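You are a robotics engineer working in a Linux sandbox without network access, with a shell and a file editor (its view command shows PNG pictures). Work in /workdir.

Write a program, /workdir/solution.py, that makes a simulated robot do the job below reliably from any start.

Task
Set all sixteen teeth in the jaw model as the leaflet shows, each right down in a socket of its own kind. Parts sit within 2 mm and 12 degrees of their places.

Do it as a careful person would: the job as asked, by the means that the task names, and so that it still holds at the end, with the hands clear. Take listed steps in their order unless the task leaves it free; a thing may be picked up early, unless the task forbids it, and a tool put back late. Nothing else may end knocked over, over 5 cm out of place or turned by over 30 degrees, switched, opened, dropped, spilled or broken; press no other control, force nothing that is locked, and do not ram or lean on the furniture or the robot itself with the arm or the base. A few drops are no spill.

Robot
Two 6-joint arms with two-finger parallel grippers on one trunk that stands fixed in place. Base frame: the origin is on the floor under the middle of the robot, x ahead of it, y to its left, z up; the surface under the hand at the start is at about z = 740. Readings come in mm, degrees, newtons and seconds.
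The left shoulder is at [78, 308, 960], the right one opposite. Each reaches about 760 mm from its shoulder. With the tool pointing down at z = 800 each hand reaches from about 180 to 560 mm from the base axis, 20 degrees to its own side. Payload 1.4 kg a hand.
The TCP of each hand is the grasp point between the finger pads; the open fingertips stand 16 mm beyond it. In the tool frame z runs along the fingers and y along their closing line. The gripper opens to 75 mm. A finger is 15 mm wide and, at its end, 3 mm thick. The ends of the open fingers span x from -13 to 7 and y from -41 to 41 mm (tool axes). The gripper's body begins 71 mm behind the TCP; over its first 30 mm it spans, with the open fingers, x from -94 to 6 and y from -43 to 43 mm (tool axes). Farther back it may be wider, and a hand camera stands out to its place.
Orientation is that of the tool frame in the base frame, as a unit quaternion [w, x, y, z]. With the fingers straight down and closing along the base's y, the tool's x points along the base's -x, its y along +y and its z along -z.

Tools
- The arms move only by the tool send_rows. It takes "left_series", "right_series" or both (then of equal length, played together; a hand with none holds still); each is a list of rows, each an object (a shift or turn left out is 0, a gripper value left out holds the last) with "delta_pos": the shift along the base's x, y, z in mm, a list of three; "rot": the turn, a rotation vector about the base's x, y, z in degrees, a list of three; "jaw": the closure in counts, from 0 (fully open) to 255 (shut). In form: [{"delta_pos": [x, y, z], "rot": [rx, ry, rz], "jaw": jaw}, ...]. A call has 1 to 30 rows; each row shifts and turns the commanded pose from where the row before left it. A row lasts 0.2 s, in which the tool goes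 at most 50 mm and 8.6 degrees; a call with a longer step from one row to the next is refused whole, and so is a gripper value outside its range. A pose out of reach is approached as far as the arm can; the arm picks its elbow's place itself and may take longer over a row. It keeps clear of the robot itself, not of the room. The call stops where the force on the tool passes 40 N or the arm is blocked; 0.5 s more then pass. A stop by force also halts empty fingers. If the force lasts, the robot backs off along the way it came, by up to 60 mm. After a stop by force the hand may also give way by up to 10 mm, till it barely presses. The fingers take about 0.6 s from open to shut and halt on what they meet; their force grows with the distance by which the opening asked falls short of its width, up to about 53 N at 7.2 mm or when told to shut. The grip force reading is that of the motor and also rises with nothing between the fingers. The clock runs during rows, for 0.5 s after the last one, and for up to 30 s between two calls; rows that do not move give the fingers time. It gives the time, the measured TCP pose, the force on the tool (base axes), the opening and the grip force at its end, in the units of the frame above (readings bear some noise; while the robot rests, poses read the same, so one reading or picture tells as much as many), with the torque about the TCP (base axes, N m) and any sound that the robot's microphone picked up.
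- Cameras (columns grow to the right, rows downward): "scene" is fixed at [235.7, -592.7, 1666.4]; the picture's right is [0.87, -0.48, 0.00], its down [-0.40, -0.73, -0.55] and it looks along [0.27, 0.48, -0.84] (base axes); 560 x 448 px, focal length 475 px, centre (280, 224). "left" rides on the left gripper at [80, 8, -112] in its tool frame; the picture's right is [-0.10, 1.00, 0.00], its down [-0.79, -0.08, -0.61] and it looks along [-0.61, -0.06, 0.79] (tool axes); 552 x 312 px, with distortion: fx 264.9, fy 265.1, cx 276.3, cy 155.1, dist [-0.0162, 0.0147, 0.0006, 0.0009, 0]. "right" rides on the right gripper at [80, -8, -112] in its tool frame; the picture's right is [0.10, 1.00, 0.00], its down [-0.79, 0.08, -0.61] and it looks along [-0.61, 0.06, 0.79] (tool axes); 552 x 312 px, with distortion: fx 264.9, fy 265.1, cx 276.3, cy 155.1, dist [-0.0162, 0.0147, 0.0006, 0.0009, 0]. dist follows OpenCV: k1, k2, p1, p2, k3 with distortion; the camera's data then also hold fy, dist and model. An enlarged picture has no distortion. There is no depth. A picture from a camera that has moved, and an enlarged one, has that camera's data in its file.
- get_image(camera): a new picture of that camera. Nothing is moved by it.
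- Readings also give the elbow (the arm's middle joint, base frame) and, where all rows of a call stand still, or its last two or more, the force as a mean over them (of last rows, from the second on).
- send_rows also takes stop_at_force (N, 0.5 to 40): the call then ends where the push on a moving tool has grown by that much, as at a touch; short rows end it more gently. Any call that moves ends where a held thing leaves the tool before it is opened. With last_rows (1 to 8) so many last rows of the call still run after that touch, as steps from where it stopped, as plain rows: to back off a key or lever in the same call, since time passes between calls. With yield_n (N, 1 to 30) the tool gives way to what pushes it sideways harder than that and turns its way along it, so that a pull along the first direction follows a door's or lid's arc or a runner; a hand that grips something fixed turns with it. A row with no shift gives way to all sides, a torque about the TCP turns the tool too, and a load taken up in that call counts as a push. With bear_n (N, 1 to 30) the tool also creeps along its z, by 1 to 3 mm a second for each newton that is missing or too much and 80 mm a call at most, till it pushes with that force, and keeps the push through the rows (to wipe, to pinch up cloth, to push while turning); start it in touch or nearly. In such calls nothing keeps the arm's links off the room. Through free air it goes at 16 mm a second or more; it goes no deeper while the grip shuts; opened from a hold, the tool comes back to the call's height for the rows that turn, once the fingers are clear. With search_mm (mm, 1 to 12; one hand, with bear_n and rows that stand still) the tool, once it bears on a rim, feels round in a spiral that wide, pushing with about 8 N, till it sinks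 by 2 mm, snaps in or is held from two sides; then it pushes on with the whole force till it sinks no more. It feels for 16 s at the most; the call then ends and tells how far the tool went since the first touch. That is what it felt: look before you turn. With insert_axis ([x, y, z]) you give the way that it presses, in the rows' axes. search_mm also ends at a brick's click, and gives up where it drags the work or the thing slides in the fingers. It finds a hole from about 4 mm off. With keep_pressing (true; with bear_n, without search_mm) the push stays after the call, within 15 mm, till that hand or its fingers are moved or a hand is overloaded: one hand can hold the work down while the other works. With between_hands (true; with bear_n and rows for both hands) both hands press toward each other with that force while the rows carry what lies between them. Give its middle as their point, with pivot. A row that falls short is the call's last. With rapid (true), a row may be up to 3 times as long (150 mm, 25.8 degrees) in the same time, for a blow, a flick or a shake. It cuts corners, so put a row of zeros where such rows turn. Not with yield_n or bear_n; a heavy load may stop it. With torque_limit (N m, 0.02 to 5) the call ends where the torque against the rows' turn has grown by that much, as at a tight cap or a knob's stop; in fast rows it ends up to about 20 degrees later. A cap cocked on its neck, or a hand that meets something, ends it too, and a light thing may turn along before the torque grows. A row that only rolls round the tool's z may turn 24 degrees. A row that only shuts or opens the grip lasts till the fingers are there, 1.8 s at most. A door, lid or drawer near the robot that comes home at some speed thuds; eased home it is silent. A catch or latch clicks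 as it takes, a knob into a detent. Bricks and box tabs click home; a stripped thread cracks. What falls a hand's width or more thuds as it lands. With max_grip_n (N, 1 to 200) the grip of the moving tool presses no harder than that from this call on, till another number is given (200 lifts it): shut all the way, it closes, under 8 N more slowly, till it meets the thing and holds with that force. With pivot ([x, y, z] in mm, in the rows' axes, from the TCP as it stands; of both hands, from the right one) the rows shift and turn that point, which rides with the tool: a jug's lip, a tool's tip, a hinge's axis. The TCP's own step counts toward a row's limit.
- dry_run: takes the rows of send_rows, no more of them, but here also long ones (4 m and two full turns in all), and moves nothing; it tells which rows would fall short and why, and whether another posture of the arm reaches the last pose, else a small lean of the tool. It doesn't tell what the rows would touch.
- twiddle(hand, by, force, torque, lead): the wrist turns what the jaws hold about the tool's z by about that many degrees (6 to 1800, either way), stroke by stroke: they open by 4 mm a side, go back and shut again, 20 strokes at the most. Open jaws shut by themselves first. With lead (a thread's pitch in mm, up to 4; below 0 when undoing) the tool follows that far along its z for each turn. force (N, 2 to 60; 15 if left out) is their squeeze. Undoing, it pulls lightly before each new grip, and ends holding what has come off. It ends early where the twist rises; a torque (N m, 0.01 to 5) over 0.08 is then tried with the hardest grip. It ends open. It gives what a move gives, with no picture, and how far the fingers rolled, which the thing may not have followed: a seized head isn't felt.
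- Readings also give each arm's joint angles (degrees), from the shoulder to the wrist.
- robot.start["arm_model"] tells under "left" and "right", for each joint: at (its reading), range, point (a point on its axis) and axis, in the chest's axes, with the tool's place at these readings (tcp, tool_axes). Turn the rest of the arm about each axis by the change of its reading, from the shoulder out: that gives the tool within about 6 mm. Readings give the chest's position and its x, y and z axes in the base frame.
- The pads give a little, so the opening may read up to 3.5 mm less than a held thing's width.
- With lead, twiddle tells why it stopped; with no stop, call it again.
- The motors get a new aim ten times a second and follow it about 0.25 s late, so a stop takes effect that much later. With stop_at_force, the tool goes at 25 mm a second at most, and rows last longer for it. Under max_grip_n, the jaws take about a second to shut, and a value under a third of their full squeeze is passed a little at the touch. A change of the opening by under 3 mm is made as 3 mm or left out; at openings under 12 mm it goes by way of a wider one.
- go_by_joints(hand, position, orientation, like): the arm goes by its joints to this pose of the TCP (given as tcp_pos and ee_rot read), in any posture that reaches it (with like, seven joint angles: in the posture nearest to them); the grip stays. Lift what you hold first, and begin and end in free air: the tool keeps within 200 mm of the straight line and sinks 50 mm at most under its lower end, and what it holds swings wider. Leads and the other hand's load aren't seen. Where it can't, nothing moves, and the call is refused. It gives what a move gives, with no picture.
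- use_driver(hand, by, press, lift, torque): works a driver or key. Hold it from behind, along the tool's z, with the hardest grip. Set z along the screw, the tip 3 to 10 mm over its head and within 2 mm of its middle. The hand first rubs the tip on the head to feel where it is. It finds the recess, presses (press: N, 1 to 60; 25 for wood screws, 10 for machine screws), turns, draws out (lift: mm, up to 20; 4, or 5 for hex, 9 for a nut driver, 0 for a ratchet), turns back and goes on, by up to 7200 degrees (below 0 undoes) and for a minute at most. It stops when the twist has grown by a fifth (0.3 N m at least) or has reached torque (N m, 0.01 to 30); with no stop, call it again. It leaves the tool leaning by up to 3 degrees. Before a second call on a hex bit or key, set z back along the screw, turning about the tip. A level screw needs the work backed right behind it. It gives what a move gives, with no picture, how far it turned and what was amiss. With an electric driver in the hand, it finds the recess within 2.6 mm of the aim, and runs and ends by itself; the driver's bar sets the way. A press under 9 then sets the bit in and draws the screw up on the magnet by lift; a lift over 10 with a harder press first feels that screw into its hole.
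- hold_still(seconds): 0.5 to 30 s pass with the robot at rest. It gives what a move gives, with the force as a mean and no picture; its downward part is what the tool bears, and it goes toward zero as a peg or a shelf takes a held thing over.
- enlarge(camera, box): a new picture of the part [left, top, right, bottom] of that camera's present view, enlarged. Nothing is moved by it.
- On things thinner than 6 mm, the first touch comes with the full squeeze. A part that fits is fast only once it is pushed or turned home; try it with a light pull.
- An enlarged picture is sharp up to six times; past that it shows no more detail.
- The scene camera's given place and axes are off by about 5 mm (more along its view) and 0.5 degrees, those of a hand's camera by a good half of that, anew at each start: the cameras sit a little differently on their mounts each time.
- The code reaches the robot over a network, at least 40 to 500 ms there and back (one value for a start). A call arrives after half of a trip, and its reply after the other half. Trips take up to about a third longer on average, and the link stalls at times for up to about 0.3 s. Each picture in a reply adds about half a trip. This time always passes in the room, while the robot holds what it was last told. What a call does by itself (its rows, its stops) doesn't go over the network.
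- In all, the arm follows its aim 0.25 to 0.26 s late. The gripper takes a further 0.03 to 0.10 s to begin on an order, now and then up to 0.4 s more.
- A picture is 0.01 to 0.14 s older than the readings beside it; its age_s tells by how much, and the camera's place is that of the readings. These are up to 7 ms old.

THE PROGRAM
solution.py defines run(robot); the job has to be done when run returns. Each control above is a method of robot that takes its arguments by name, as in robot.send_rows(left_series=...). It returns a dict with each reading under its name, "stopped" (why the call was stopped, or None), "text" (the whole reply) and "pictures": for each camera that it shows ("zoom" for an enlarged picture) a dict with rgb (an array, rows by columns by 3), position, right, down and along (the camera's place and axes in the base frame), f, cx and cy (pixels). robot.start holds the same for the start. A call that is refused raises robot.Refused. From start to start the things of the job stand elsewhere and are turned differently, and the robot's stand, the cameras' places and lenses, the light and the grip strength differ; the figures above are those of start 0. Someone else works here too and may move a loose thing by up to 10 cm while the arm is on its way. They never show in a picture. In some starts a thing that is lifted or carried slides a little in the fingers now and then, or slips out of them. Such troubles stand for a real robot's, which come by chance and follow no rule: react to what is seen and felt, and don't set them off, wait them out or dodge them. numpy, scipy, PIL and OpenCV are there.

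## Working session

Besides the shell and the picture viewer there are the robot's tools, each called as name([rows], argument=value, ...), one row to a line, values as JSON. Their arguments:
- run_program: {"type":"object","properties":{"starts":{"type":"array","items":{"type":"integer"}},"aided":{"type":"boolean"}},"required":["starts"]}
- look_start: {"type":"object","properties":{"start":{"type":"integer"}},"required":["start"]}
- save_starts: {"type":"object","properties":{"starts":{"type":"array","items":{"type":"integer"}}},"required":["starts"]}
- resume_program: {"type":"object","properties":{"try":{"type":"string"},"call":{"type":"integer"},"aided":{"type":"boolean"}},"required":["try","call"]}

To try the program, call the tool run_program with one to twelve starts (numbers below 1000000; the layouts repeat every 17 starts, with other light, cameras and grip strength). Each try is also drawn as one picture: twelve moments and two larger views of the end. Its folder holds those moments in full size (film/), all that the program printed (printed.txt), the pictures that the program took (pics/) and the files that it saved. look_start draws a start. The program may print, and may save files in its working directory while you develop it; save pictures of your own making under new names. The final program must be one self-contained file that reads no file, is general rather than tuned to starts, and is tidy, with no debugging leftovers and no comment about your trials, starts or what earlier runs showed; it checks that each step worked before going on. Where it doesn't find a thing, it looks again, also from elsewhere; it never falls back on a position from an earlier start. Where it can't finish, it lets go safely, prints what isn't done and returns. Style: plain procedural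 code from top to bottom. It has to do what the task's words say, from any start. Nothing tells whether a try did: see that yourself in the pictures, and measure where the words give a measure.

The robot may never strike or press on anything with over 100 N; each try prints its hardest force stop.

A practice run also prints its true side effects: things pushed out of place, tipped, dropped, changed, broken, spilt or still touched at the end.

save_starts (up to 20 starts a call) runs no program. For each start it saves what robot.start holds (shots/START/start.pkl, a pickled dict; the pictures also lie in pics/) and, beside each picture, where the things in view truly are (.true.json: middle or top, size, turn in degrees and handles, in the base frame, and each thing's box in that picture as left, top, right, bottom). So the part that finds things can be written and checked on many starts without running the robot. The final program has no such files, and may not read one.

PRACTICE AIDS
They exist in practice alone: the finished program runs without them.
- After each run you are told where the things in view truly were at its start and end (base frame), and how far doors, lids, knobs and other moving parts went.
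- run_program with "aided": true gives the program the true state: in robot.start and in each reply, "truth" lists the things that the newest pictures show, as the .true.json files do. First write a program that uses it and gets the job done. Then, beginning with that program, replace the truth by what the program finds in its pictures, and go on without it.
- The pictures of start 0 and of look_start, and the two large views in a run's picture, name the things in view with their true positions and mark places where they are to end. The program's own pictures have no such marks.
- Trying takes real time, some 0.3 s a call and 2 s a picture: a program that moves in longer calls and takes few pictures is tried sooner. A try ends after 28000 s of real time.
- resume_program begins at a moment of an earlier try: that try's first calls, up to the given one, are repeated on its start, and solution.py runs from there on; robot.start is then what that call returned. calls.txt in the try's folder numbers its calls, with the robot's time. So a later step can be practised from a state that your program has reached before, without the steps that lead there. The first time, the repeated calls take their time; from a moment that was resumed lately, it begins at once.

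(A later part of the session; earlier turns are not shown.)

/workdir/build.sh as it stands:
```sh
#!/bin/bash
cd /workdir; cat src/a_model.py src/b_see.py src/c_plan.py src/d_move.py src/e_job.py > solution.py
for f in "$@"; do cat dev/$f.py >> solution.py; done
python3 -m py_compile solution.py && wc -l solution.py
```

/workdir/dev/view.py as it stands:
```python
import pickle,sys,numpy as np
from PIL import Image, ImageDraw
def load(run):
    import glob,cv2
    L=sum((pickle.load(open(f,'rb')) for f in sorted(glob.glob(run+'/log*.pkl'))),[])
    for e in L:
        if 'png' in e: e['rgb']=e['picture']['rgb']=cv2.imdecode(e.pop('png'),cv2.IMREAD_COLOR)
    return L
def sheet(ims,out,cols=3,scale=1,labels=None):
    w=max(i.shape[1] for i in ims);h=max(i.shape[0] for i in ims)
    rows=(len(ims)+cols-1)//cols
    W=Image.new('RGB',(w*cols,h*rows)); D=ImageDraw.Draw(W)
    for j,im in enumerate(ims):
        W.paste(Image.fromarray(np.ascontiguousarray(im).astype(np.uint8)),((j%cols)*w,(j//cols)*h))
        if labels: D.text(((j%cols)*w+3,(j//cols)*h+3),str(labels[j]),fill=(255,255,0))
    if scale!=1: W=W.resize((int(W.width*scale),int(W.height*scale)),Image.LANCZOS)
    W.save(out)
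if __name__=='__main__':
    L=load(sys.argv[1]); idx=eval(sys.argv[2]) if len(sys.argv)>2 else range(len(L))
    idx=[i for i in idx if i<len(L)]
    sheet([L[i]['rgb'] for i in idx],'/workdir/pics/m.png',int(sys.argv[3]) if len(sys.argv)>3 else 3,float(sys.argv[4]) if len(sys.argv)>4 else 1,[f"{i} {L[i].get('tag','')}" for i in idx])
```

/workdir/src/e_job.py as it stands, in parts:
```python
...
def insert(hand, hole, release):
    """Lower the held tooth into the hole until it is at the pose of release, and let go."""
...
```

View /tmp/edge.png

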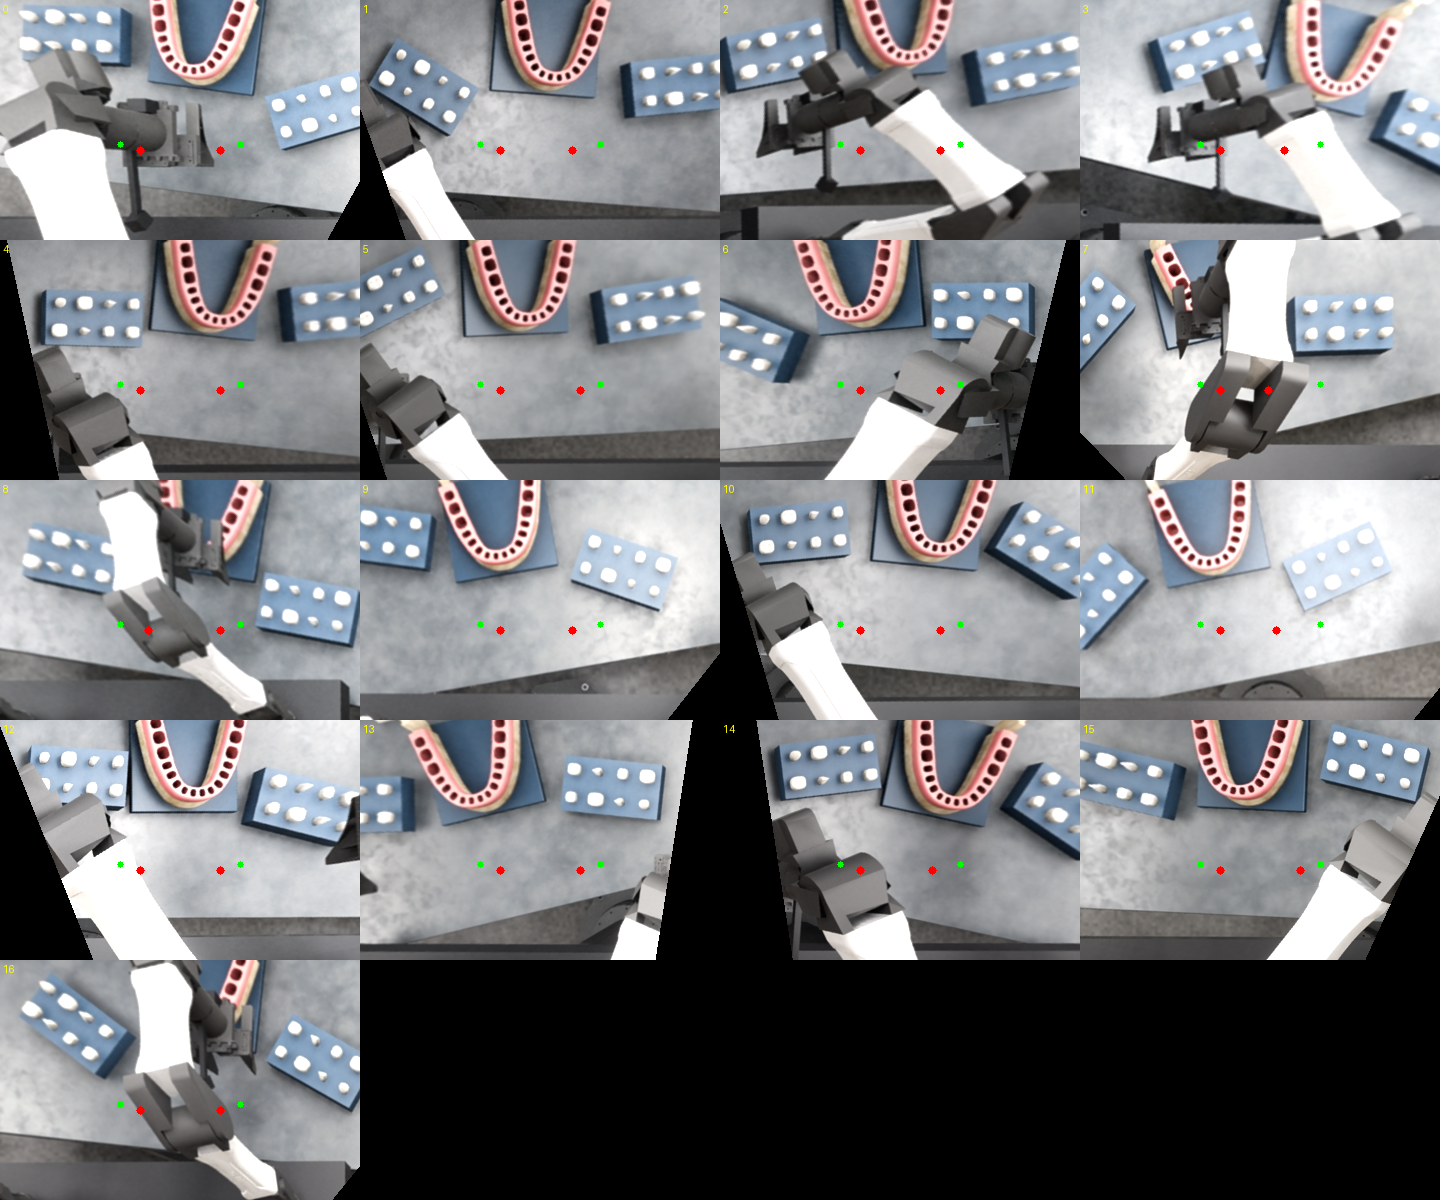

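```bash
cd /workdir && ./build.sh && cp solution.py dev/final_e.py && grep -c "_say\|pickle\|experiment" solution.py; python3 -m pyflakes solution.py 2>&1 | head; awk 'length>130' solution.py | wc -l; cat dev/chk.py
```

```text
1526 solution.py
0
python3.13: No module named pyflakes
0
import numpy as np,sys
from scipy.optimize import least_squares, linear_sum_assignment
exec(open('/workdir/src/a_model.py').read())
K=[INCISOR]*4+[CANINE]*2+[PREMOLAR]*4+[MOLAR]*4+[WISDOM]*2
S=[(k,x,s*y,s*a) for s in (1,-1) for k,x,y,a in SOCKETS]; P=np.array([s[1:] for s in S])
for line in sys.stdin:
    n,*v=line.split(); T=np.array(v,float).reshape(16,3)
    d=T[14:,:2].mean(0)-T[:4,:2].mean(0); p=np.array([*T[:4,:2].mean(0),np.degrees(np.arctan2(d[1],d[0]))])
    at=lambda p: carry(flat(p[0],p[1],0,p[2]),P*[1,1,0])[:,:2]
    j=linear_sum_assignment(np.linalg.norm(T[:,None,:2]-at(p),axis=2))[1]
    p=least_squares(lambda p:(at(p)[j]-T[:,:2]).ravel(),p).x
    print(n,'kinds',all(S[b][0]==k for b,k in zip(j,K)),'max mm %.1f'%np.linalg.norm(at(p)[j]-T[:,:2],axis=1).max(),'max deg %.1f'%abs((T[:,2]-P[j,2]-p[2]+90)%180-90).max())
```

run_program(starts=[10200,10201,10202,10203,10204,10205,10206,10207,10208,10209,10210,10211])

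```text
start 10200: the program ran to its end; ended at 818 s after 461 calls; force stops 0; side effects: none; picture: runs/042_start10200/film.png
truly, at the start (base frame, mm): incisor tooth middle [396.0, -395.0, 776.0], turned -74.0 degrees; incisor tooth middle [567.0, 264.0, 776.0], turned -91.0 degrees; incisor tooth middle [632.0, 204.0, 776.0], turned -91.0 degrees; incisor tooth middle [443.0, -321.0, 776.0], turned -74.0 degrees; canine tooth middle [635.0, 320.0, 778.0], turned -91.0 degrees; canine tooth middle [413.0, -451.0, 778.0], turned -74.0 degrees; premolar tooth middle [566.0, 206.0, 774.0], turned -91.0 degrees; premolar tooth middle [363.0, -284.0, 774.0], turned -74.0 degrees; premolar tooth middle [460.0, -376.0, 774.0], turned -74.0 degrees; premolar tooth middle [630.0, 146.0, 774.0], turned -91.0 degrees; molar tooth middle [569.0, 322.0, 773.0], turned -91.0 degrees; molar tooth middle [476.0, -432.0, 773.0], turned -74.0 degrees; molar tooth middle [380.0, -339.0, 773.0], turned -74.0 degrees; molar tooth middle [633.0, 262.0, 773.0], turned -91.0 degrees; wisdom tooth middle [427.0, -265.0, 772.0], turned -74.0 degrees; wisdom tooth middle [564.0, 148.0, 772.0], turned -91.0 degrees
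truly, at the end (base frame, mm): incisor tooth middle [504.0, -73.0, 802.0], turned 90.0 degrees; incisor tooth middle [507.0, -94.0, 802.0], turned -72.0 degrees; incisor tooth middle [507.0, -53.0, 802.0], turned -105.0 degrees; incisor tooth middle [515.0, -34.0, 802.0], turned 57.0 degrees; canine tooth middle [531.0, -18.0, 804.0], turned -152.0 degrees; canine tooth middle [519.0, -114.0, 804.0], turned -45.0 degrees; premolar tooth middle [578.0, -1.0, 800.0], turned 13.0 degrees; premolar tooth middle [555.0, -8.0, 800.0], turned 19.0 degrees; premolar tooth middle [559.0, -142.0, 800.0], turned -27.0 degrees; premolar tooth middle [538.0, -129.0, 800.0], turned -34.0 degrees; molar tooth middle [644.0, 8.0, 799.0], turned -174.0 degrees; molar tooth middle [621.0, -168.0, 799.0], turned -20.0 degrees; molar tooth middle [587.0, -154.0, 799.0], turned -23.0 degrees; molar tooth middle [607.0, 4.0, 799.0], turned -172.0 degrees; wisdom tooth middle [677.0, 12.0, 798.0], turned 7.0 degrees; wisdom tooth middle [653.0, -179.0, 798.0], turned -20.0 degrees
All sixteen teeth are set.

start 10201: the program ran to its end; ended at 800 s after 443 calls; force stops 0; side effects: none; picture: runs/042_start10201/film.png
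truly, at the start (base frame, mm): incisor tooth middle [447.0, -360.0, 776.0], turned -84.0 degrees; incisor tooth middle [459.0, 334.0, 776.0], turned -121.0 degrees; incisor tooth middle [485.0, 250.0, 776.0], turned -121.0 degrees; incisor tooth middle [507.0, -296.0, 776.0], turned -84.0 degrees; canine tooth middle [545.0, 349.0, 778.0], turned -121.0 degrees; canine tooth middle [452.0, -418.0, 778.0], turned -84.0 degrees; premolar tooth middle [429.0, 284.0, 774.0], turned -121.0 degrees; premolar tooth middle [435.0, -245.0, 774.0], turned -84.0 degrees; premolar tooth middle [512.0, -354.0, 774.0], turned -84.0 degrees; premolar tooth middle [455.0, 200.0, 774.0], turned -121.0 degrees; molar tooth middle [489.0, 383.0, 773.0], turned -121.0 degrees; molar tooth middle [518.0, -411.0, 773.0], turned -84.0 degrees; molar tooth middle [441.0, -302.0, 773.0], turned -84.0 degrees; molar tooth middle [515.0, 299.0, 773.0], turned -121.0 degrees; wisdom tooth middle [501.0, -238.0, 772.0], turned -84.0 degrees; wisdom tooth middle [398.0, 235.0, 772.0], turned -121.0 degrees
truly, at the end (base frame, mm): incisor tooth middle [497.0, 21.0, 802.0], turned 60.0 degrees; incisor tooth middle [488.0, -19.0, 802.0], turned 97.0 degrees; incisor tooth middle [492.0, -40.0, 802.0], turned 109.0 degrees; incisor tooth middle [489.0, 2.0, 802.0], turned 78.0 degrees; canine tooth middle [512.0, 38.0, 804.0], turned -146.0 degrees; canine tooth middle [505.0, -59.0, 804.0], turned -42.0 degrees; premolar tooth middle [534.0, 49.0, 800.0], turned -157.0 degrees; premolar tooth middle [525.0, -73.0, 800.0], turned 150.0 degrees; premolar tooth middle [547.0, -84.0, 800.0], turned -24.0 degrees; premolar tooth middle [557.0, 57.0, 800.0], turned -165.0 degrees; molar tooth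 middle [587.0, 64.0, 799.0], turned -169.0 degrees; molar tooth middle [610.0, -107.0, 799.0], turned -17.0 degrees; molar tooth middle [575.0, -95.0, 799.0], turned -20.0 degrees; molar tooth middle [623.0, 70.0, 799.0], turned -171.0 degrees; wisdom tooth middle [642.0, -117.0, 798.0], turned 162.0 degrees; wisdom tooth middle [656.0, 75.0, 798.0], turned -173.0 degrees
All sixteen teeth are set.

start 10202: the program ran to its end; ended at 891 s after 457 calls; force stops 0; side effects: none; picture: runs/042_start10202/film.png
truly, at the start (base frame, mm): incisor tooth middle [474.0, -309.0, 776.0], turned -80.0 degrees; incisor tooth middle [503.0, 351.0, 776.0], turned -79.0 degrees; incisor tooth middle [579.0, 306.0, 776.0], turned -79.0 degrees; incisor tooth middle [528.0, -240.0, 776.0], turned -80.0 degrees; canine tooth middle [557.0, 420.0, 778.0], turned -79.0 degrees; canine tooth middle [484.0, -366.0, 778.0], turned -80.0 degrees; premolar tooth middle [514.0, 294.0, 774.0], turned -79.0 degrees; premolar tooth middle [453.0, -195.0, 774.0], turned -80.0 degrees; premolar tooth middle [539.0, -297.0, 774.0], turned -80.0 degrees; premolar tooth middle [589.0, 249.0, 774.0], turned -79.0 degrees; molar tooth middle [492.0, 408.0, 773.0], turned -79.0 degrees; molar tooth middle [549.0, -354.0, 773.0], turned -80.0 degrees; molar tooth middle [463.0, -252.0, 773.0], turned -80.0 degrees; molar tooth middle [568.0, 363.0, 773.0], turned -79.0 degrees; wisdom tooth middle [518.0, -183.0, 772.0], turned -80.0 degrees; wisdom tooth middle [525.0, 237.0, 772.0], turned -79.0 degrees
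truly, at the end (base frame, mm): incisor tooth middle [520.0, 41.0, 802.0], turned 86.0 degrees; incisor tooth middle [521.0, 20.0, 802.0], turned -78.0 degrees; incisor tooth middle [528.0, 0.0, 802.0], turned -60.0 degrees; incisor tooth middle [524.0, 62.0, 802.0], turned 68.0 degrees; canine tooth middle [544.0, -16.0, 804.0], turned 146.0 degrees; canine tooth middle [537.0, 81.0, 804.0], turned 42.0 degrees; premolar tooth middle [558.0, 94.0, 800.0], turned 30.0 degrees; premolar tooth middle [566.0, -27.0, 800.0], turned 158.0 degrees; premolar tooth middle [588.0, -36.0, 800.0], turned -16.0 degrees; premolar tooth middle [579.0, 105.0, 800.0], turned 23.0 degrees; molar tooth middle [643.0, 128.0, 799.0], turned -163.0 degrees; molar tooth middle [654.0, -50.0, 799.0], turned -9.0 degrees; molar tooth middle [617.0, -43.0, 799.0], turned -12.0 degrees; molar tooth middle [607.0, 116.0, 799.0], turned 19.0 degrees; wisdom tooth middle [687.0, -55.0, 798.0], turned -9.0 degrees; wisdom tooth middle [675.0, 137.0, 798.0], turned 16.0 degrees
All sixteen teeth are set.

start 10203: the program ran to its end; ended at 796 s after 423 calls; force stops 0; side effects: none; picture: runs/042_start10203/film.png
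truly, at the start (base frame, mm): incisor tooth middle [341.0, -401.0, 776.0], turned -116.0 degrees; incisor tooth middle [545.0, 179.0, 776.0], turned -72.0 degrees; incisor tooth middle [625.0, 143.0, 776.0], turned -72.0 degrees; incisor tooth middle [426.0, -378.0, 776.0], turned -116.0 degrees; canine tooth middle [590.0, 254.0, 778.0], turned -72.0 degrees; canine tooth middle [316.0, -453.0, 778.0], turned -116.0 degrees; premolar tooth middle [563.0, 123.0, 774.0], turned -72.0 degrees; premolar tooth middle [392.0, -297.0, 774.0], turned -116.0 degrees; premolar tooth middle [401.0, -430.0, 774.0], turned -116.0 degrees; premolar tooth middle [643.0, 88.0, 774.0], turned -72.0 degrees; molar tooth middle [527.0, 234.0, 773.0], turned -72.0 degrees; molar tooth middle [375.0, -482.0, 773.0], turned -116.0 degrees; molar tooth middle [367.0, -349.0, 773.0], turned -116.0 degrees; molar tooth middle [608.0, 199.0, 773.0], turned -72.0 degrees; wisdom tooth middle [452.0, -326.0, 772.0], turned -116.0 degrees; wisdom tooth middle [580.0, 68.0, 772.0], turned -72.0 degrees
truly, at the end (base frame, mm): incisor tooth middle [502.0, -84.0, 802.0], turned 51.0 degrees; incisor tooth middle [488.0, -144.0, 802.0], turned -78.0 degrees; incisor tooth middle [487.0, -123.0, 802.0], turned -96.0 degrees; incisor tooth middle [491.0, -103.0, 802.0], turned -112.0 degrees; canine tooth middle [497.0, -165.0, 804.0], turned -51.0 degrees; canine tooth middle [521.0, -71.0, 804.0], turned -156.0 degrees; premolar tooth middle [567.0, -59.0, 800.0], turned 6.0 degrees; premolar tooth middle [515.0, -182.0, 800.0], turned 140.0 degrees; premolar tooth middle [535.0, -197.0, 800.0], turned 147.0 degrees; premolar tooth middle [544.0, -64.0, 800.0], turned 13.0 degrees;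 molar tooth middle [635.0, -57.0, 799.0], turned -1.0 degrees; molar tooth middle [593.0, -229.0, 799.0], turned -26.0 degrees; molar tooth middle [560.0, -212.0, 799.0], turned 151.0 degrees; molar tooth middle [598.0, -57.0, 799.0], turned 2.0 degrees; wisdom tooth middle [668.0, -58.0, 798.0], turned 179.0 degrees; wisdom tooth middle [623.0, -244.0, 798.0], turned -26.0 degrees
All sixteen teeth are set.

start 10204: the program ran to its end; ended at 774 s after 447 calls; force stops 0; side effects: none; picture: runs/042_start10204/film.png
truly, at the start (base frame, mm): incisor tooth middle [497.0, -406.0, 776.0], turned -85.0 degrees; incisor tooth middle [477.0, 252.0, 776.0], turned -92.0 degrees; incisor tooth middle [541.0, 192.0, 776.0], turned -92.0 degrees; incisor tooth middle [558.0, -342.0, 776.0], turned -85.0 degrees; canine tooth middle [544.0, 308.0, 778.0], turned -92.0 degrees; canine tooth middle [503.0, -464.0, 778.0], turned -85.0 degrees; premolar tooth middle [475.0, 194.0, 774.0], turned -92.0 degrees; premolar tooth middle [487.0, -291.0, 774.0], turned -85.0 degrees; premolar tooth middle [563.0, -400.0, 774.0], turned -85.0 degrees; premolar tooth middle [539.0, 134.0, 774.0], turned -92.0 degrees; molar tooth middle [478.0, 310.0, 773.0], turned -92.0 degrees; molar tooth middle [568.0, -458.0, 773.0], turned -85.0 degrees; molar tooth middle [492.0, -348.0, 773.0], turned -85.0 degrees; molar tooth middle [543.0, 250.0, 773.0], turned -92.0 degrees; wisdom tooth middle [553.0, -285.0, 772.0], turned -85.0 degrees; wisdom tooth middle [473.0, 136.0, 772.0], turned -92.0 degrees
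truly, at the end (base frame, mm): incisor tooth middle [500.0, -48.0, 802.0], turned 76.0 degrees; incisor tooth middle [501.0, -90.0, 802.0], turned -70.0 degrees; incisor tooth middle [498.0, -69.0, 802.0], turned -88.0 degrees; incisor tooth middle [508.0, -29.0, 802.0], turned 59.0 degrees; canine tooth middle [514.0, -109.0, 804.0], turned 136.0 degrees; canine tooth middle [524.0, -13.0, 804.0], turned 32.0 degrees; premolar tooth middle [547.0, -3.0, 800.0], turned 20.0 degrees; premolar tooth middle [533.0, -124.0, 800.0], turned -33.0 degrees; premolar tooth middle [554.0, -136.0, 800.0], turned -26.0 degrees; premolar tooth middle [569.0, 5.0, 800.0], turned 14.0 degrees; molar tooth middle [599.0, 10.0, 799.0], turned -171.0 degrees; molar tooth middle [617.0, -161.0, 799.0], turned -19.0 degrees; molar tooth middle [582.0, -147.0, 799.0], turned -22.0 degrees; molar tooth middle [636.0, 16.0, 799.0], turned 8.0 degrees; wisdom tooth middle [649.0, -172.0, 798.0], turned -18.0 degrees; wisdom tooth middle [669.0, 19.0, 798.0], turned 7.0 degrees
All sixteen teeth are set.

start 10205: the program ran to its end; ended at 739 s after 445 calls; force stops 0; side effects: none; picture: runs/042_start10205/film.png
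truly, at the start (base frame, mm): incisor tooth middle [496.0, -308.0, 776.0], turned -81.0 degrees; incisor tooth middle [521.0, 378.0, 776.0], turned -63.0 degrees; incisor tooth middle [606.0, 355.0, 776.0], turned -63.0 degrees; incisor tooth middle [552.0, -240.0, 776.0], turned -81.0 degrees; canine tooth middle [554.0, 459.0, 778.0], turned -63.0 degrees; canine tooth middle [505.0, -365.0, 778.0], turned -81.0 degrees; premolar tooth middle [547.0, 326.0, 774.0], turned -63.0 degrees; premolar tooth middle [478.0, -193.0, 774.0], turned -81.0 degrees; premolar tooth middle [561.0, -298.0, 774.0], turned -81.0 degrees; premolar tooth middle [632.0, 303.0, 774.0], turned -63.0 degrees; molar tooth middle [495.0, 429.0, 773.0], turned -63.0 degrees; molar tooth middle [570.0, -355.0, 773.0], turned -81.0 degrees; molar tooth middle [487.0, -251.0, 773.0], turned -81.0 degrees; molar tooth middle [580.0, 407.0, 773.0], turned -63.0 degrees; wisdom tooth middle [543.0, -183.0, 772.0], turned -81.0 degrees; wisdom tooth middle [573.0, 274.0, 772.0], turned -63.0 degrees
truly, at the end (base frame, mm): incisor tooth middle [494.0, 56.0, 802.0], turned 83.0 degrees; incisor tooth middle [496.0, 35.0, 802.0], turned -80.0 degrees; incisor tooth middle [502.0, 15.0, 802.0], turned -62.0 degrees; incisor tooth middle [499.0, 76.0, 802.0], turned 67.0 degrees; canine tooth middle [517.0, -2.0, 804.0], turned -35.0 degrees; canine tooth middle [513.0, 94.0, 804.0], turned 41.0 degrees; premolar tooth middle [534.0, 108.0, 800.0], turned 28.0 degrees; premolar tooth middle [539.0, -14.0, 800.0], turned 156.0 degrees; premolar tooth middle [561.0, -23.0, 800.0], turned -18.0 degrees; premolar tooth middle [555.0, 118.0, 800.0], turned 22.0 degrees; molar tooth middle [584.0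, 129.0, 799.0], turned 18.0 degrees; molar tooth middle [627.0, -38.0, 799.0], turned -11.0 degrees; molar tooth middle [591.0, -30.0, 799.0], turned -13.0 degrees; molar tooth middle [619.0, 140.0, 799.0], turned 16.0 degrees; wisdom tooth middle [660.0, -44.0, 798.0], turned -10.0 degrees; wisdom tooth middle [651.0, 148.0, 798.0], turned 15.0 degrees
All sixteen teeth are set.

start 10206: the program ran to its end; ended at 765 s after 444 calls; force stops 0; side effects: none; picture: runs/042_start10206/film.png
truly, at the start (base frame, mm): incisor tooth middle [485.0, -255.0, 776.0], turned -90.0 degrees; incisor tooth middle [436.0, 394.0, 776.0], turned -113.0 degrees; incisor tooth middle [473.0, 314.0, 776.0], turned -113.0 degrees; incisor tooth middle [551.0, -197.0, 776.0], turned -90.0 degrees; canine tooth middle [520.0, 421.0, 778.0], turned -113.0 degrees; canine tooth middle [485.0, -313.0, 778.0], turned -90.0 degrees; premolar tooth middle [413.0, 341.0, 774.0], turned -113.0 degrees; premolar tooth middle [485.0, -139.0, 774.0], turned -90.0 degrees; premolar tooth middle [551.0, -255.0, 774.0], turned -90.0 degrees; premolar tooth middle [450.0, 261.0, 774.0], turned -113.0 degrees; molar tooth middle [459.0, 447.0, 773.0], turned -113.0 degrees; molar tooth middle [551.0, -313.0, 773.0], turned -90.0 degrees; molar tooth middle [485.0, -197.0, 773.0], turned -90.0 degrees; molar tooth middle [496.0, 368.0, 773.0], turned -113.0 degrees; wisdom tooth middle [551.0, -139.0, 772.0], turned -90.0 degrees; wisdom tooth middle [390.0, 287.0, 772.0], turned -113.0 degrees
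truly, at the end (base frame, mm): incisor tooth middle [509.0, 90.0, 802.0], turned -110.0 degrees; incisor tooth middle [507.0, 48.0, 802.0], turned 103.0 degrees; incisor tooth middle [514.0, 29.0, 802.0], turned 121.0 degrees; incisor tooth middle [505.0, 69.0, 802.0], turned -93.0 degrees; canine tooth middle [530.0, 12.0, 804.0], turned 147.0 degrees; canine tooth middle [522.0, 109.0, 804.0], turned 43.0 degrees; premolar tooth middle [542.0, 123.0, 800.0], turned -150.0 degrees; premolar tooth middle [552.0, 1.0, 800.0], turned 158.0 degrees; premolar tooth middle [575.0, -6.0, 800.0], turned 165.0 degrees; premolar tooth middle [563.0, 134.0, 800.0], turned -156.0 degrees; molar tooth middle [591.0, 146.0, 799.0], turned -159.0 degrees; molar tooth middle [605.0, -13.0, 799.0], turned -11.0 degrees; molar tooth middle [641.0, -19.0, 799.0], turned 172.0 degrees; molar tooth middle [626.0, 158.0, 799.0], turned -163.0 degrees; wisdom tooth middle [658.0, 168.0, 798.0], turned -163.0 degrees; wisdom tooth middle [675.0, -23.0, 798.0], turned 172.0 degrees
All sixteen teeth are set.

start 10207: the program ran to its end; ended at 668 s after 412 calls; force stops 0; side effects: none; picture: runs/042_start10207/film.png
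truly, at the start (base frame, mm): incisor tooth middle [438.0, -206.0, 776.0], turned -88.0 degrees; incisor tooth middle [424.0, 443.0, 776.0], turned -41.0 degrees; incisor tooth middle [511.0, 454.0, 776.0], turned -41.0 degrees; incisor tooth middle [503.0, -146.0, 776.0], turned -88.0 degrees; canine tooth middle [424.0, 531.0, 778.0], turned -41.0 degrees; canine tooth middle [440.0, -264.0, 778.0], turned -88.0 degrees; premolar tooth middle [467.0, 404.0, 774.0], turned -41.0 degrees; premolar tooth middle [435.0, -90.0, 774.0], turned -88.0 degrees; premolar tooth middle [504.0, -204.0, 774.0], turned -88.0 degrees; premolar tooth middle [555.0, 416.0, 774.0], turned -41.0 degrees; molar tooth middle [380.0, 481.0, 773.0], turned -41.0 degrees; molar tooth middle [506.0, -262.0, 773.0], turned -88.0 degrees; molar tooth middle [437.0, -148.0, 773.0], turned -88.0 degrees; molar tooth middle [467.0, 492.0, 773.0], turned -41.0 degrees; wisdom tooth middle [501.0, -88.0, 772.0], turned -88.0 degrees; wisdom tooth middle [511.0, 366.0, 772.0], turned -41.0 degrees
truly, at the end (base frame, mm): incisor tooth middle [472.0, 132.0, 802.0], turned -84.0 degrees; incisor tooth middle [477.0, 112.0, 802.0], turned -70.0 degrees; incisor tooth middle [487.0, 93.0, 802.0], turned -51.0 degrees; incisor tooth middle [473.0, 153.0, 802.0], turned -102.0 degrees; canine tooth middle [505.0, 79.0, 804.0], turned -24.0 degrees; canine tooth middle [483.0, 173.0, 804.0], turned -128.0 degrees; premolar tooth middle [500.0, 191.0, 800.0], turned 40.0 degrees; premolar tooth middle [520.0, 205.0, 800.0], turned 34.0 degrees; premolar tooth middle [553.0, 68.0, 800.0], turned 174.0 degrees; premolar tooth middle [529.0, 72.0, 800.0], turned -13.0 degrees; molar tooth middle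 [546.0, 220.0, 799.0], turned 29.0 degrees; molar tooth middle [583.0, 66.0, 799.0], turned 178.0 degrees; molar tooth middle [620.0, 65.0, 799.0], turned 0.0 degrees; molar tooth middle [578.0, 238.0, 799.0], turned 27.0 degrees; wisdom tooth middle [609.0, 252.0, 798.0], turned 27.0 degrees; wisdom tooth middle [654.0, 65.0, 798.0], turned 1.0 degrees
All sixteen teeth are set.

start 10208: the program ran to its end; ended at 971 s after 492 calls; force stops 0; side effects: none; picture: runs/042_start10208/film.png
truly, at the start (base frame, mm): incisor tooth middle [323.0, -346.0, 776.0], turned -101.0 degrees; incisor tooth middle [458.0, 281.0, 776.0], turned -102.0 degrees; incisor tooth middle [510.0, 210.0, 776.0], turned -102.0 degrees; incisor tooth middle [398.0, -301.0, 776.0], turned -101.0 degrees; canine tooth middle [534.0, 324.0, 778.0], turned -102.0 degrees; canine tooth middle [312.0, -403.0, 778.0], turned -101.0 degrees; premolar tooth middle [445.0, 224.0, 774.0], turned -102.0 degrees; premolar tooth middle [344.0, -232.0, 774.0], turned -101.0 degrees; premolar tooth middle [388.0, -358.0, 774.0], turned -101.0 degrees; premolar tooth middle [498.0, 153.0, 774.0], turned -102.0 degrees; molar tooth middle [470.0, 337.0, 773.0], turned -102.0 degrees; molar tooth middle [377.0, -415.0, 773.0], turned -101.0 degrees; molar tooth middle [334.0, -289.0, 773.0], turned -101.0 degrees; molar tooth middle [522.0, 267.0, 773.0], turned -102.0 degrees; wisdom tooth middle [409.0, -244.0, 772.0], turned -101.0 degrees; wisdom tooth middle [433.0, 167.0, 772.0], turned -102.0 degrees
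truly, at the end (base frame, mm): incisor tooth middle [496.0, -32.0, 802.0], turned 56.0 degrees; incisor tooth middle [484.0, -71.0, 802.0], turned 89.0 degrees; incisor tooth middle [486.0, -92.0, 802.0], turned 106.0 degrees; incisor tooth middle [488.0, -50.0, 802.0], turned -106.0 degrees; canine tooth middle [498.0, -112.0, 804.0], turned 132.0 degrees; canine tooth middle [514.0, -16.0, 804.0], turned -152.0 degrees; premolar tooth middle [536.0, -7.0, 800.0], turned -163.0 degrees; premolar tooth middle [517.0, -127.0, 800.0], turned 144.0 degrees; premolar tooth middle [537.0, -140.0, 800.0], turned -29.0 degrees; premolar tooth middle [560.0, -1.0, 800.0], turned 11.0 degrees; molar tooth middle [627.0, 6.0, 799.0], turned -175.0 degrees; molar tooth middle [598.0, -169.0, 799.0], turned -22.0 degrees; molar tooth middle [564.0, -154.0, 799.0], turned -25.0 degrees; molar tooth middle [590.0, 3.0, 799.0], turned -175.0 degrees; wisdom tooth middle [629.0, -182.0, 798.0], turned 158.0 degrees; wisdom tooth middle [661.0, 8.0, 798.0], turned 3.0 degrees
wisdom tooth: the tray 1 does not look as expected
All sixteen teeth are set.

start 10209: the program ran to its end; ended at 716 s after 432 calls; force stops 0; side effects: none; picture: runs/042_start10209/film.png
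truly, at the start (base frame, mm): incisor tooth middle [430.0, -217.0, 776.0], turned -109.0 degrees; incisor tooth middle [522.0, 427.0, 776.0], turned -97.0 degrees; incisor tooth middle [580.0, 361.0, 776.0], turned -97.0 degrees; incisor tooth middle [511.0, -183.0, 776.0], turned -109.0 degrees; canine tooth middle [595.0, 476.0, 778.0], turned -97.0 degrees; canine tooth middle [411.0, -272.0, 778.0], turned -109.0 degrees; premolar tooth middle [514.0, 370.0, 774.0], turned -97.0 degrees; premolar tooth middle [467.0, -107.0, 774.0], turned -109.0 degrees; premolar tooth middle [492.0, -238.0, 774.0], turned -109.0 degrees; premolar tooth middle [572.0, 304.0, 774.0], turned -97.0 degrees; molar tooth middle [529.0, 485.0, 773.0], turned -97.0 degrees; molar tooth middle [474.0, -293.0, 773.0], turned -109.0 degrees; molar tooth middle [448.0, -162.0, 773.0], turned -109.0 degrees; molar tooth middle [587.0, 419.0, 773.0], turned -97.0 degrees; wisdom tooth middle [529.0, -128.0, 772.0], turned -109.0 degrees; yellow filler cap middle [221.0, 718.0, 748.0], turned 10.0 degrees
truly, at the end (base frame, mm): incisor tooth middle [494.0, 127.0, 802.0], turned -106.0 degrees; incisor tooth middle [495.0, 86.0, 802.0], turned 108.0 degrees; incisor tooth middle [504.0, 67.0, 802.0], turned 126.0 degrees; incisor tooth middle [491.0, 106.0, 802.0], turned -88.0 degrees; canine tooth middle [521.0, 52.0, 804.0], turned 150.0 degrees; canine tooth middle [505.0, 147.0, 804.0], turned -132.0 degrees; premolar tooth middle [523.0, 163.0, 800.0], turned -144.0 degrees; premolar tooth middle [568.0, 37.0, 800.0], turned 170.0 degrees; premolar tooth middle [544.0, 43.0, 800.0], turned 164.0 degrees; premolar tooth middle [543.0, 176.0, 800.0], turned -151.0 degrees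; molar tooth middle [571.0, 190.0, 799.0], turned -154.0 degrees; molar tooth middle [598.0, 34.0, 799.0], turned 175.0 degrees; molar tooth middle [635.0, 31.0, 799.0], turned -3.0 degrees; molar tooth middle [604.0, 206.0, 799.0], turned -158.0 degrees; wisdom tooth middle [635.0, 218.0, 798.0], turned -157.0 degrees; wisdom tooth middle [668.0, 29.0, 798.0], turned 177.0 degrees
All sixteen teeth are set.

start 10210: the program ran to its end; ended at 731 s after 439 calls; force stops 0; side effects: none; picture: runs/042_start10210/film.png
truly, at the start (base frame, mm): incisor tooth middle [467.0, -342.0, 776.0], turned -122.0 degrees; incisor tooth middle [524.0, 291.0, 776.0], turned -85.0 degrees; incisor tooth middle [595.0, 239.0, 776.0], turned -85.0 degrees; incisor tooth middle [554.0, -328.0, 776.0], turned -122.0 degrees; canine tooth middle [585.0, 355.0, 778.0], turned -85.0 degrees; canine tooth middle [437.0, -391.0, 778.0], turned -122.0 degrees; premolar tooth middle [529.0, 234.0, 774.0], turned -85.0 degrees; premolar tooth middle [529.0, -243.0, 774.0], turned -122.0 degrees; premolar tooth middle [523.0, -377.0, 774.0], turned -122.0 degrees; premolar tooth middle [600.0, 181.0, 774.0], turned -85.0 degrees; molar tooth middle [520.0, 349.0, 773.0], turned -85.0 degrees; molar tooth middle [492.0, -426.0, 773.0], turned -122.0 degrees; molar tooth middle [498.0, -293.0, 773.0], turned -122.0 degrees; molar tooth middle [590.0, 297.0, 773.0], turned -85.0 degrees; wisdom tooth middle [585.0, -279.0, 772.0], turned -122.0 degrees; wisdom tooth middle [534.0, 176.0, 772.0], turned -85.0 degrees
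truly, at the end (base frame, mm): incisor tooth middle [511.0, -39.0, 802.0], turned -104.0 degrees; incisor tooth middle [512.0, -80.0, 802.0], turned -71.0 degrees; incisor tooth middle [509.0, -59.0, 802.0], turned -89.0 degrees; incisor tooth middle [519.0, -19.0, 802.0], turned -122.0 degrees; canine tooth middle [535.0, -3.0, 804.0], turned -148.0 degrees; canine tooth middle [524.0, -99.0, 804.0], turned 136.0 degrees; premolar tooth middle [557.0, 7.0, 800.0], turned 20.0 degrees; premolar tooth middle [544.0, -114.0, 800.0], turned 147.0 degrees; premolar tooth middle [565.0, -126.0, 800.0], turned 155.0 degrees; premolar tooth middle [580.0, 14.0, 800.0], turned 14.0 degrees; molar tooth middle [610.0, 20.0, 799.0], turned -171.0 degrees; molar tooth middle [628.0, -151.0, 799.0], turned 161.0 degrees; molar tooth middle [593.0, -138.0, 799.0], turned 158.0 degrees; molar tooth middle [647.0, 26.0, 799.0], turned 7.0 degrees; wisdom tooth middle [659.0, -162.0, 798.0], turned 161.0 degrees; wisdom tooth middle [680.0, 29.0, 798.0], turned 6.0 degrees
All sixteen teeth are set.

start 10211: the program ran to its end; ended at 782 s after 422 calls; force stops 0; side effects: none; picture: runs/042_start10211/film.png
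truly, at the start (base frame, mm): incisor tooth middle [459.0, -216.0, 776.0], turned -66.0 degrees; incisor tooth middle [363.0, 407.0, 776.0], turned -42.0 degrees; incisor tooth middle [450.0, 417.0, 776.0], turned -42.0 degrees; incisor tooth middle [495.0, -136.0, 776.0], turned -66.0 degrees; canine tooth middle [365.0, 495.0, 778.0], turned -42.0 degrees; canine tooth middle [482.0, -269.0, 778.0], turned -66.0 degrees; premolar tooth middle [406.0, 368.0, 774.0], turned -42.0 degrees; premolar tooth middle [411.0, -111.0, 774.0], turned -66.0 degrees; premolar tooth middle [519.0, -189.0, 774.0], turned -66.0 degrees; premolar tooth middle [493.0, 378.0, 774.0], turned -42.0 degrees; molar tooth middle [320.0, 446.0, 773.0], turned -42.0 degrees; molar tooth middle [543.0, -242.0, 773.0], turned -66.0 degrees; molar tooth middle [435.0, -163.0, 773.0], turned -66.0 degrees; molar tooth middle [407.0, 456.0, 773.0], turned -42.0 degrees; wisdom tooth middle [471.0, -83.0, 772.0], turned -66.0 degrees; wisdom tooth middle [449.0, 329.0, 772.0], turned -42.0 degrees
truly, at the end (base frame, mm): incisor tooth middle [482.0, 149.0, 802.0], turned 77.0 degrees; incisor tooth middle [480.0, 128.0, 802.0], turned -86.0 degrees; incisor tooth middle [484.0, 108.0, 802.0], turned -71.0 degrees; incisor tooth middle [494.0, 89.0, 802.0], turned -53.0 degrees; canine tooth middle [512.0, 74.0, 804.0], turned -26.0 degrees; canine tooth middle [493.0, 169.0, 804.0], turned 49.0 degrees; premolar tooth middle [511.0, 186.0, 800.0], turned 38.0 degrees; premolar tooth middle [535.0, 66.0, 800.0], turned -15.0 degrees; premolar tooth middle [558.0, 61.0, 800.0], turned -9.0 degrees; premolar tooth middle [531.0, 200.0, 800.0], turned 31.0 degrees; molar tooth middle [558.0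, 214.0, 799.0], turned 26.0 degrees; molar tooth middle [589.0, 58.0, 799.0], turned -4.0 degrees; molar tooth middle [625.0, 55.0, 799.0], turned -2.0 degrees; molar tooth middle [591.0, 230.0, 799.0], turned 24.0 degrees; wisdom tooth middle [659.0, 54.0, 798.0], turned -2.0 degrees; wisdom tooth middle [622.0, 243.0, 798.0], turned 24.0 degrees
All sixteen teeth are set.
```

```bash
cd /workdir && python3 dev/chk.py <<'EOF'
10200 504 -73 90 507 -94 -72 507 -53 -105 515 -34 57 531 -18 -152 519 -114 -45 578 -1 13 555 -8 19 559 -142 -27 538 -129 -34 644 8 -174 621 -168 -20 587 -154 -23 607 4 -172 677 12 7 653 -179 -20
10201 497 21 60 488 -19 97 492 -40 109 489 2 78 512 38 -146 505 -59 -42 534 49 -157 525 -73 150 547 -84 -24 557 57 -165 587 64 -169 610 -107 -17 575 -95 -20 623 70 -171 642 -117 162 656 75 -173
10202 520 41 86 521 20 -78 528 0 -60 524 62 68 544 -16 146 537 81 42 558 94 30 566 -27 158 588 -36 -16 579 105 23 643 128 -163 654 -50 -9 617 -43 -12 607 116 19 687 -55 -9 675 137 16
10203 502 -84 51 488 -144 -78 487 -123 -96 491 -103 -112 497 -165 -51 521 -71 -156 567 -59 6 515 -182 140 535 -197 147 544 -64 13 635 -57 -1 593 -229 -26 560 -212 151 598 -57 2 668 -58 179 623 -244 -26
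10204 500 -48 76 501 -90 -70 498 -69 -88 508 -29 59 514 -109 136 524 -13 32 547 -3 20 533 -124 -33 554 -136 -26 569 5 14 599 10 -171 617 -161 -19 582 -147 -22 636 16 8 649 -172 -18 669 19 7
10205 494 56 83 496 35 -80 502 15 -62 499 76 67 517 -2 -35 513 94 41 534 108 28 539 -14 156 561 -23 -18 555 118 22 584 129 18 627 -38 -11 591 -30 -13 619 140 16 660 -44 -10 651 148 15
10206 509 90 -110 507 48 103 514 29 121 505 69 -93 530 12 147 522 109 43 542 123 -150 552 1 158 575 -6 165 563 134 -156 591 146 -159 605 -13 -11 641 -19 172 626 158 -163 658 168 -163 675 -23 172
10207 472 132 -84 477 112 -70 487 93 -51 473 153 -102 505 79 -24 483 173 -128 500 191 40 520 205 34 553 68 174 529 72 -13 546 220 29 583 66 178 620 65 0 578 238 27 609 252 27 654 65 1
10208 496 -32 56 484 -71 89 486 -92 106 488 -50 -106 498 -112 132 514 -16 -152 536 -7 -163 517 -127 144 537 -140 -29 560 -1 11 627 6 -175 598 -169 -22 564 -154 -25 590 3 -175 629 -182 158 661 8 3
10209 494 127 -106 495 86 108 504 67 126 491 106 -88 521 52 150 505 147 -132 523 163 -144 568 37 170 544 43 164 543 176 -151 571 190 -154 598 34 175 635 31 -3 604 206 -158 635 218 -157 668 29 177
10210 511 -39 -104 512 -80 -71 509 -59 -89 519 -19 -122 535 -3 -148 524 -99 136 557 7 20 544 -114 147 565 -126 155 580 14 14 610 20 -171 628 -151 161 593 -138 158 647 26 7 659 -162 161 680 29 6
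10211 482 149 77 480 128 -86 484 108 -71 494 89 -53 512 74 -26 493 169 49 511 186 38 535 66 -15 558 61 -9 531 200 31 558 214 26 589 58 -4 625 55 -2 591 230 24 659 54 -2 622 243 24
EOF
ls runs/042_start10208/pics | grep png | sed -n 17,32p | tr '\n' ' '
python3 - <<'EOF'
import sys,glob; sys.path.insert(0,'/workdir/dev')
from view import sheet
from PIL import Image; import numpy as np
f=sorted(glob.glob('/workdir/runs/042_start10208/pics/*.png'))[19:31]
sheet([np.array(Image.open(p).convert('RGB')) for p in f],'/tmp/a.png',cols=3,scale=0.75,labels=[p[-16:] for p in f])
EOF
```

```text
10200 kinds True max mm 0.8 max deg 2.4
10201 kinds True max mm 0.6 max deg 3.6
10202 kinds True max mm 0.8 max deg 0.8
10203 kinds True max mm 0.9 max deg 0.8
10204 kinds True max mm 1.0 max deg 1.2
10205 kinds True max mm 0.8 max deg 1.9
10206 kinds True max mm 0.8 max deg 1.3
10207 kinds True max mm 0.8 max deg 1.2
10208 kinds True max mm 0.8 max deg 1.4
10209 kinds True max mm 0.7 max deg 2.1
10210 kinds True max mm 0.7 max deg 1.0
10211 kinds True max mm 0.6 max deg 1.9
042_zoom.png 044_zoom.png 047_zoom.png 049_zoom.png 051_zoom.png 057_zoom.png 059_zoom.png 067_zoom.png 071_zoom.png 073_zoom.png 082_zoom.png 086_zoom.png 088_zoom.png 093_zoom.png 101_zoom.png 103_zoom.png 
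```

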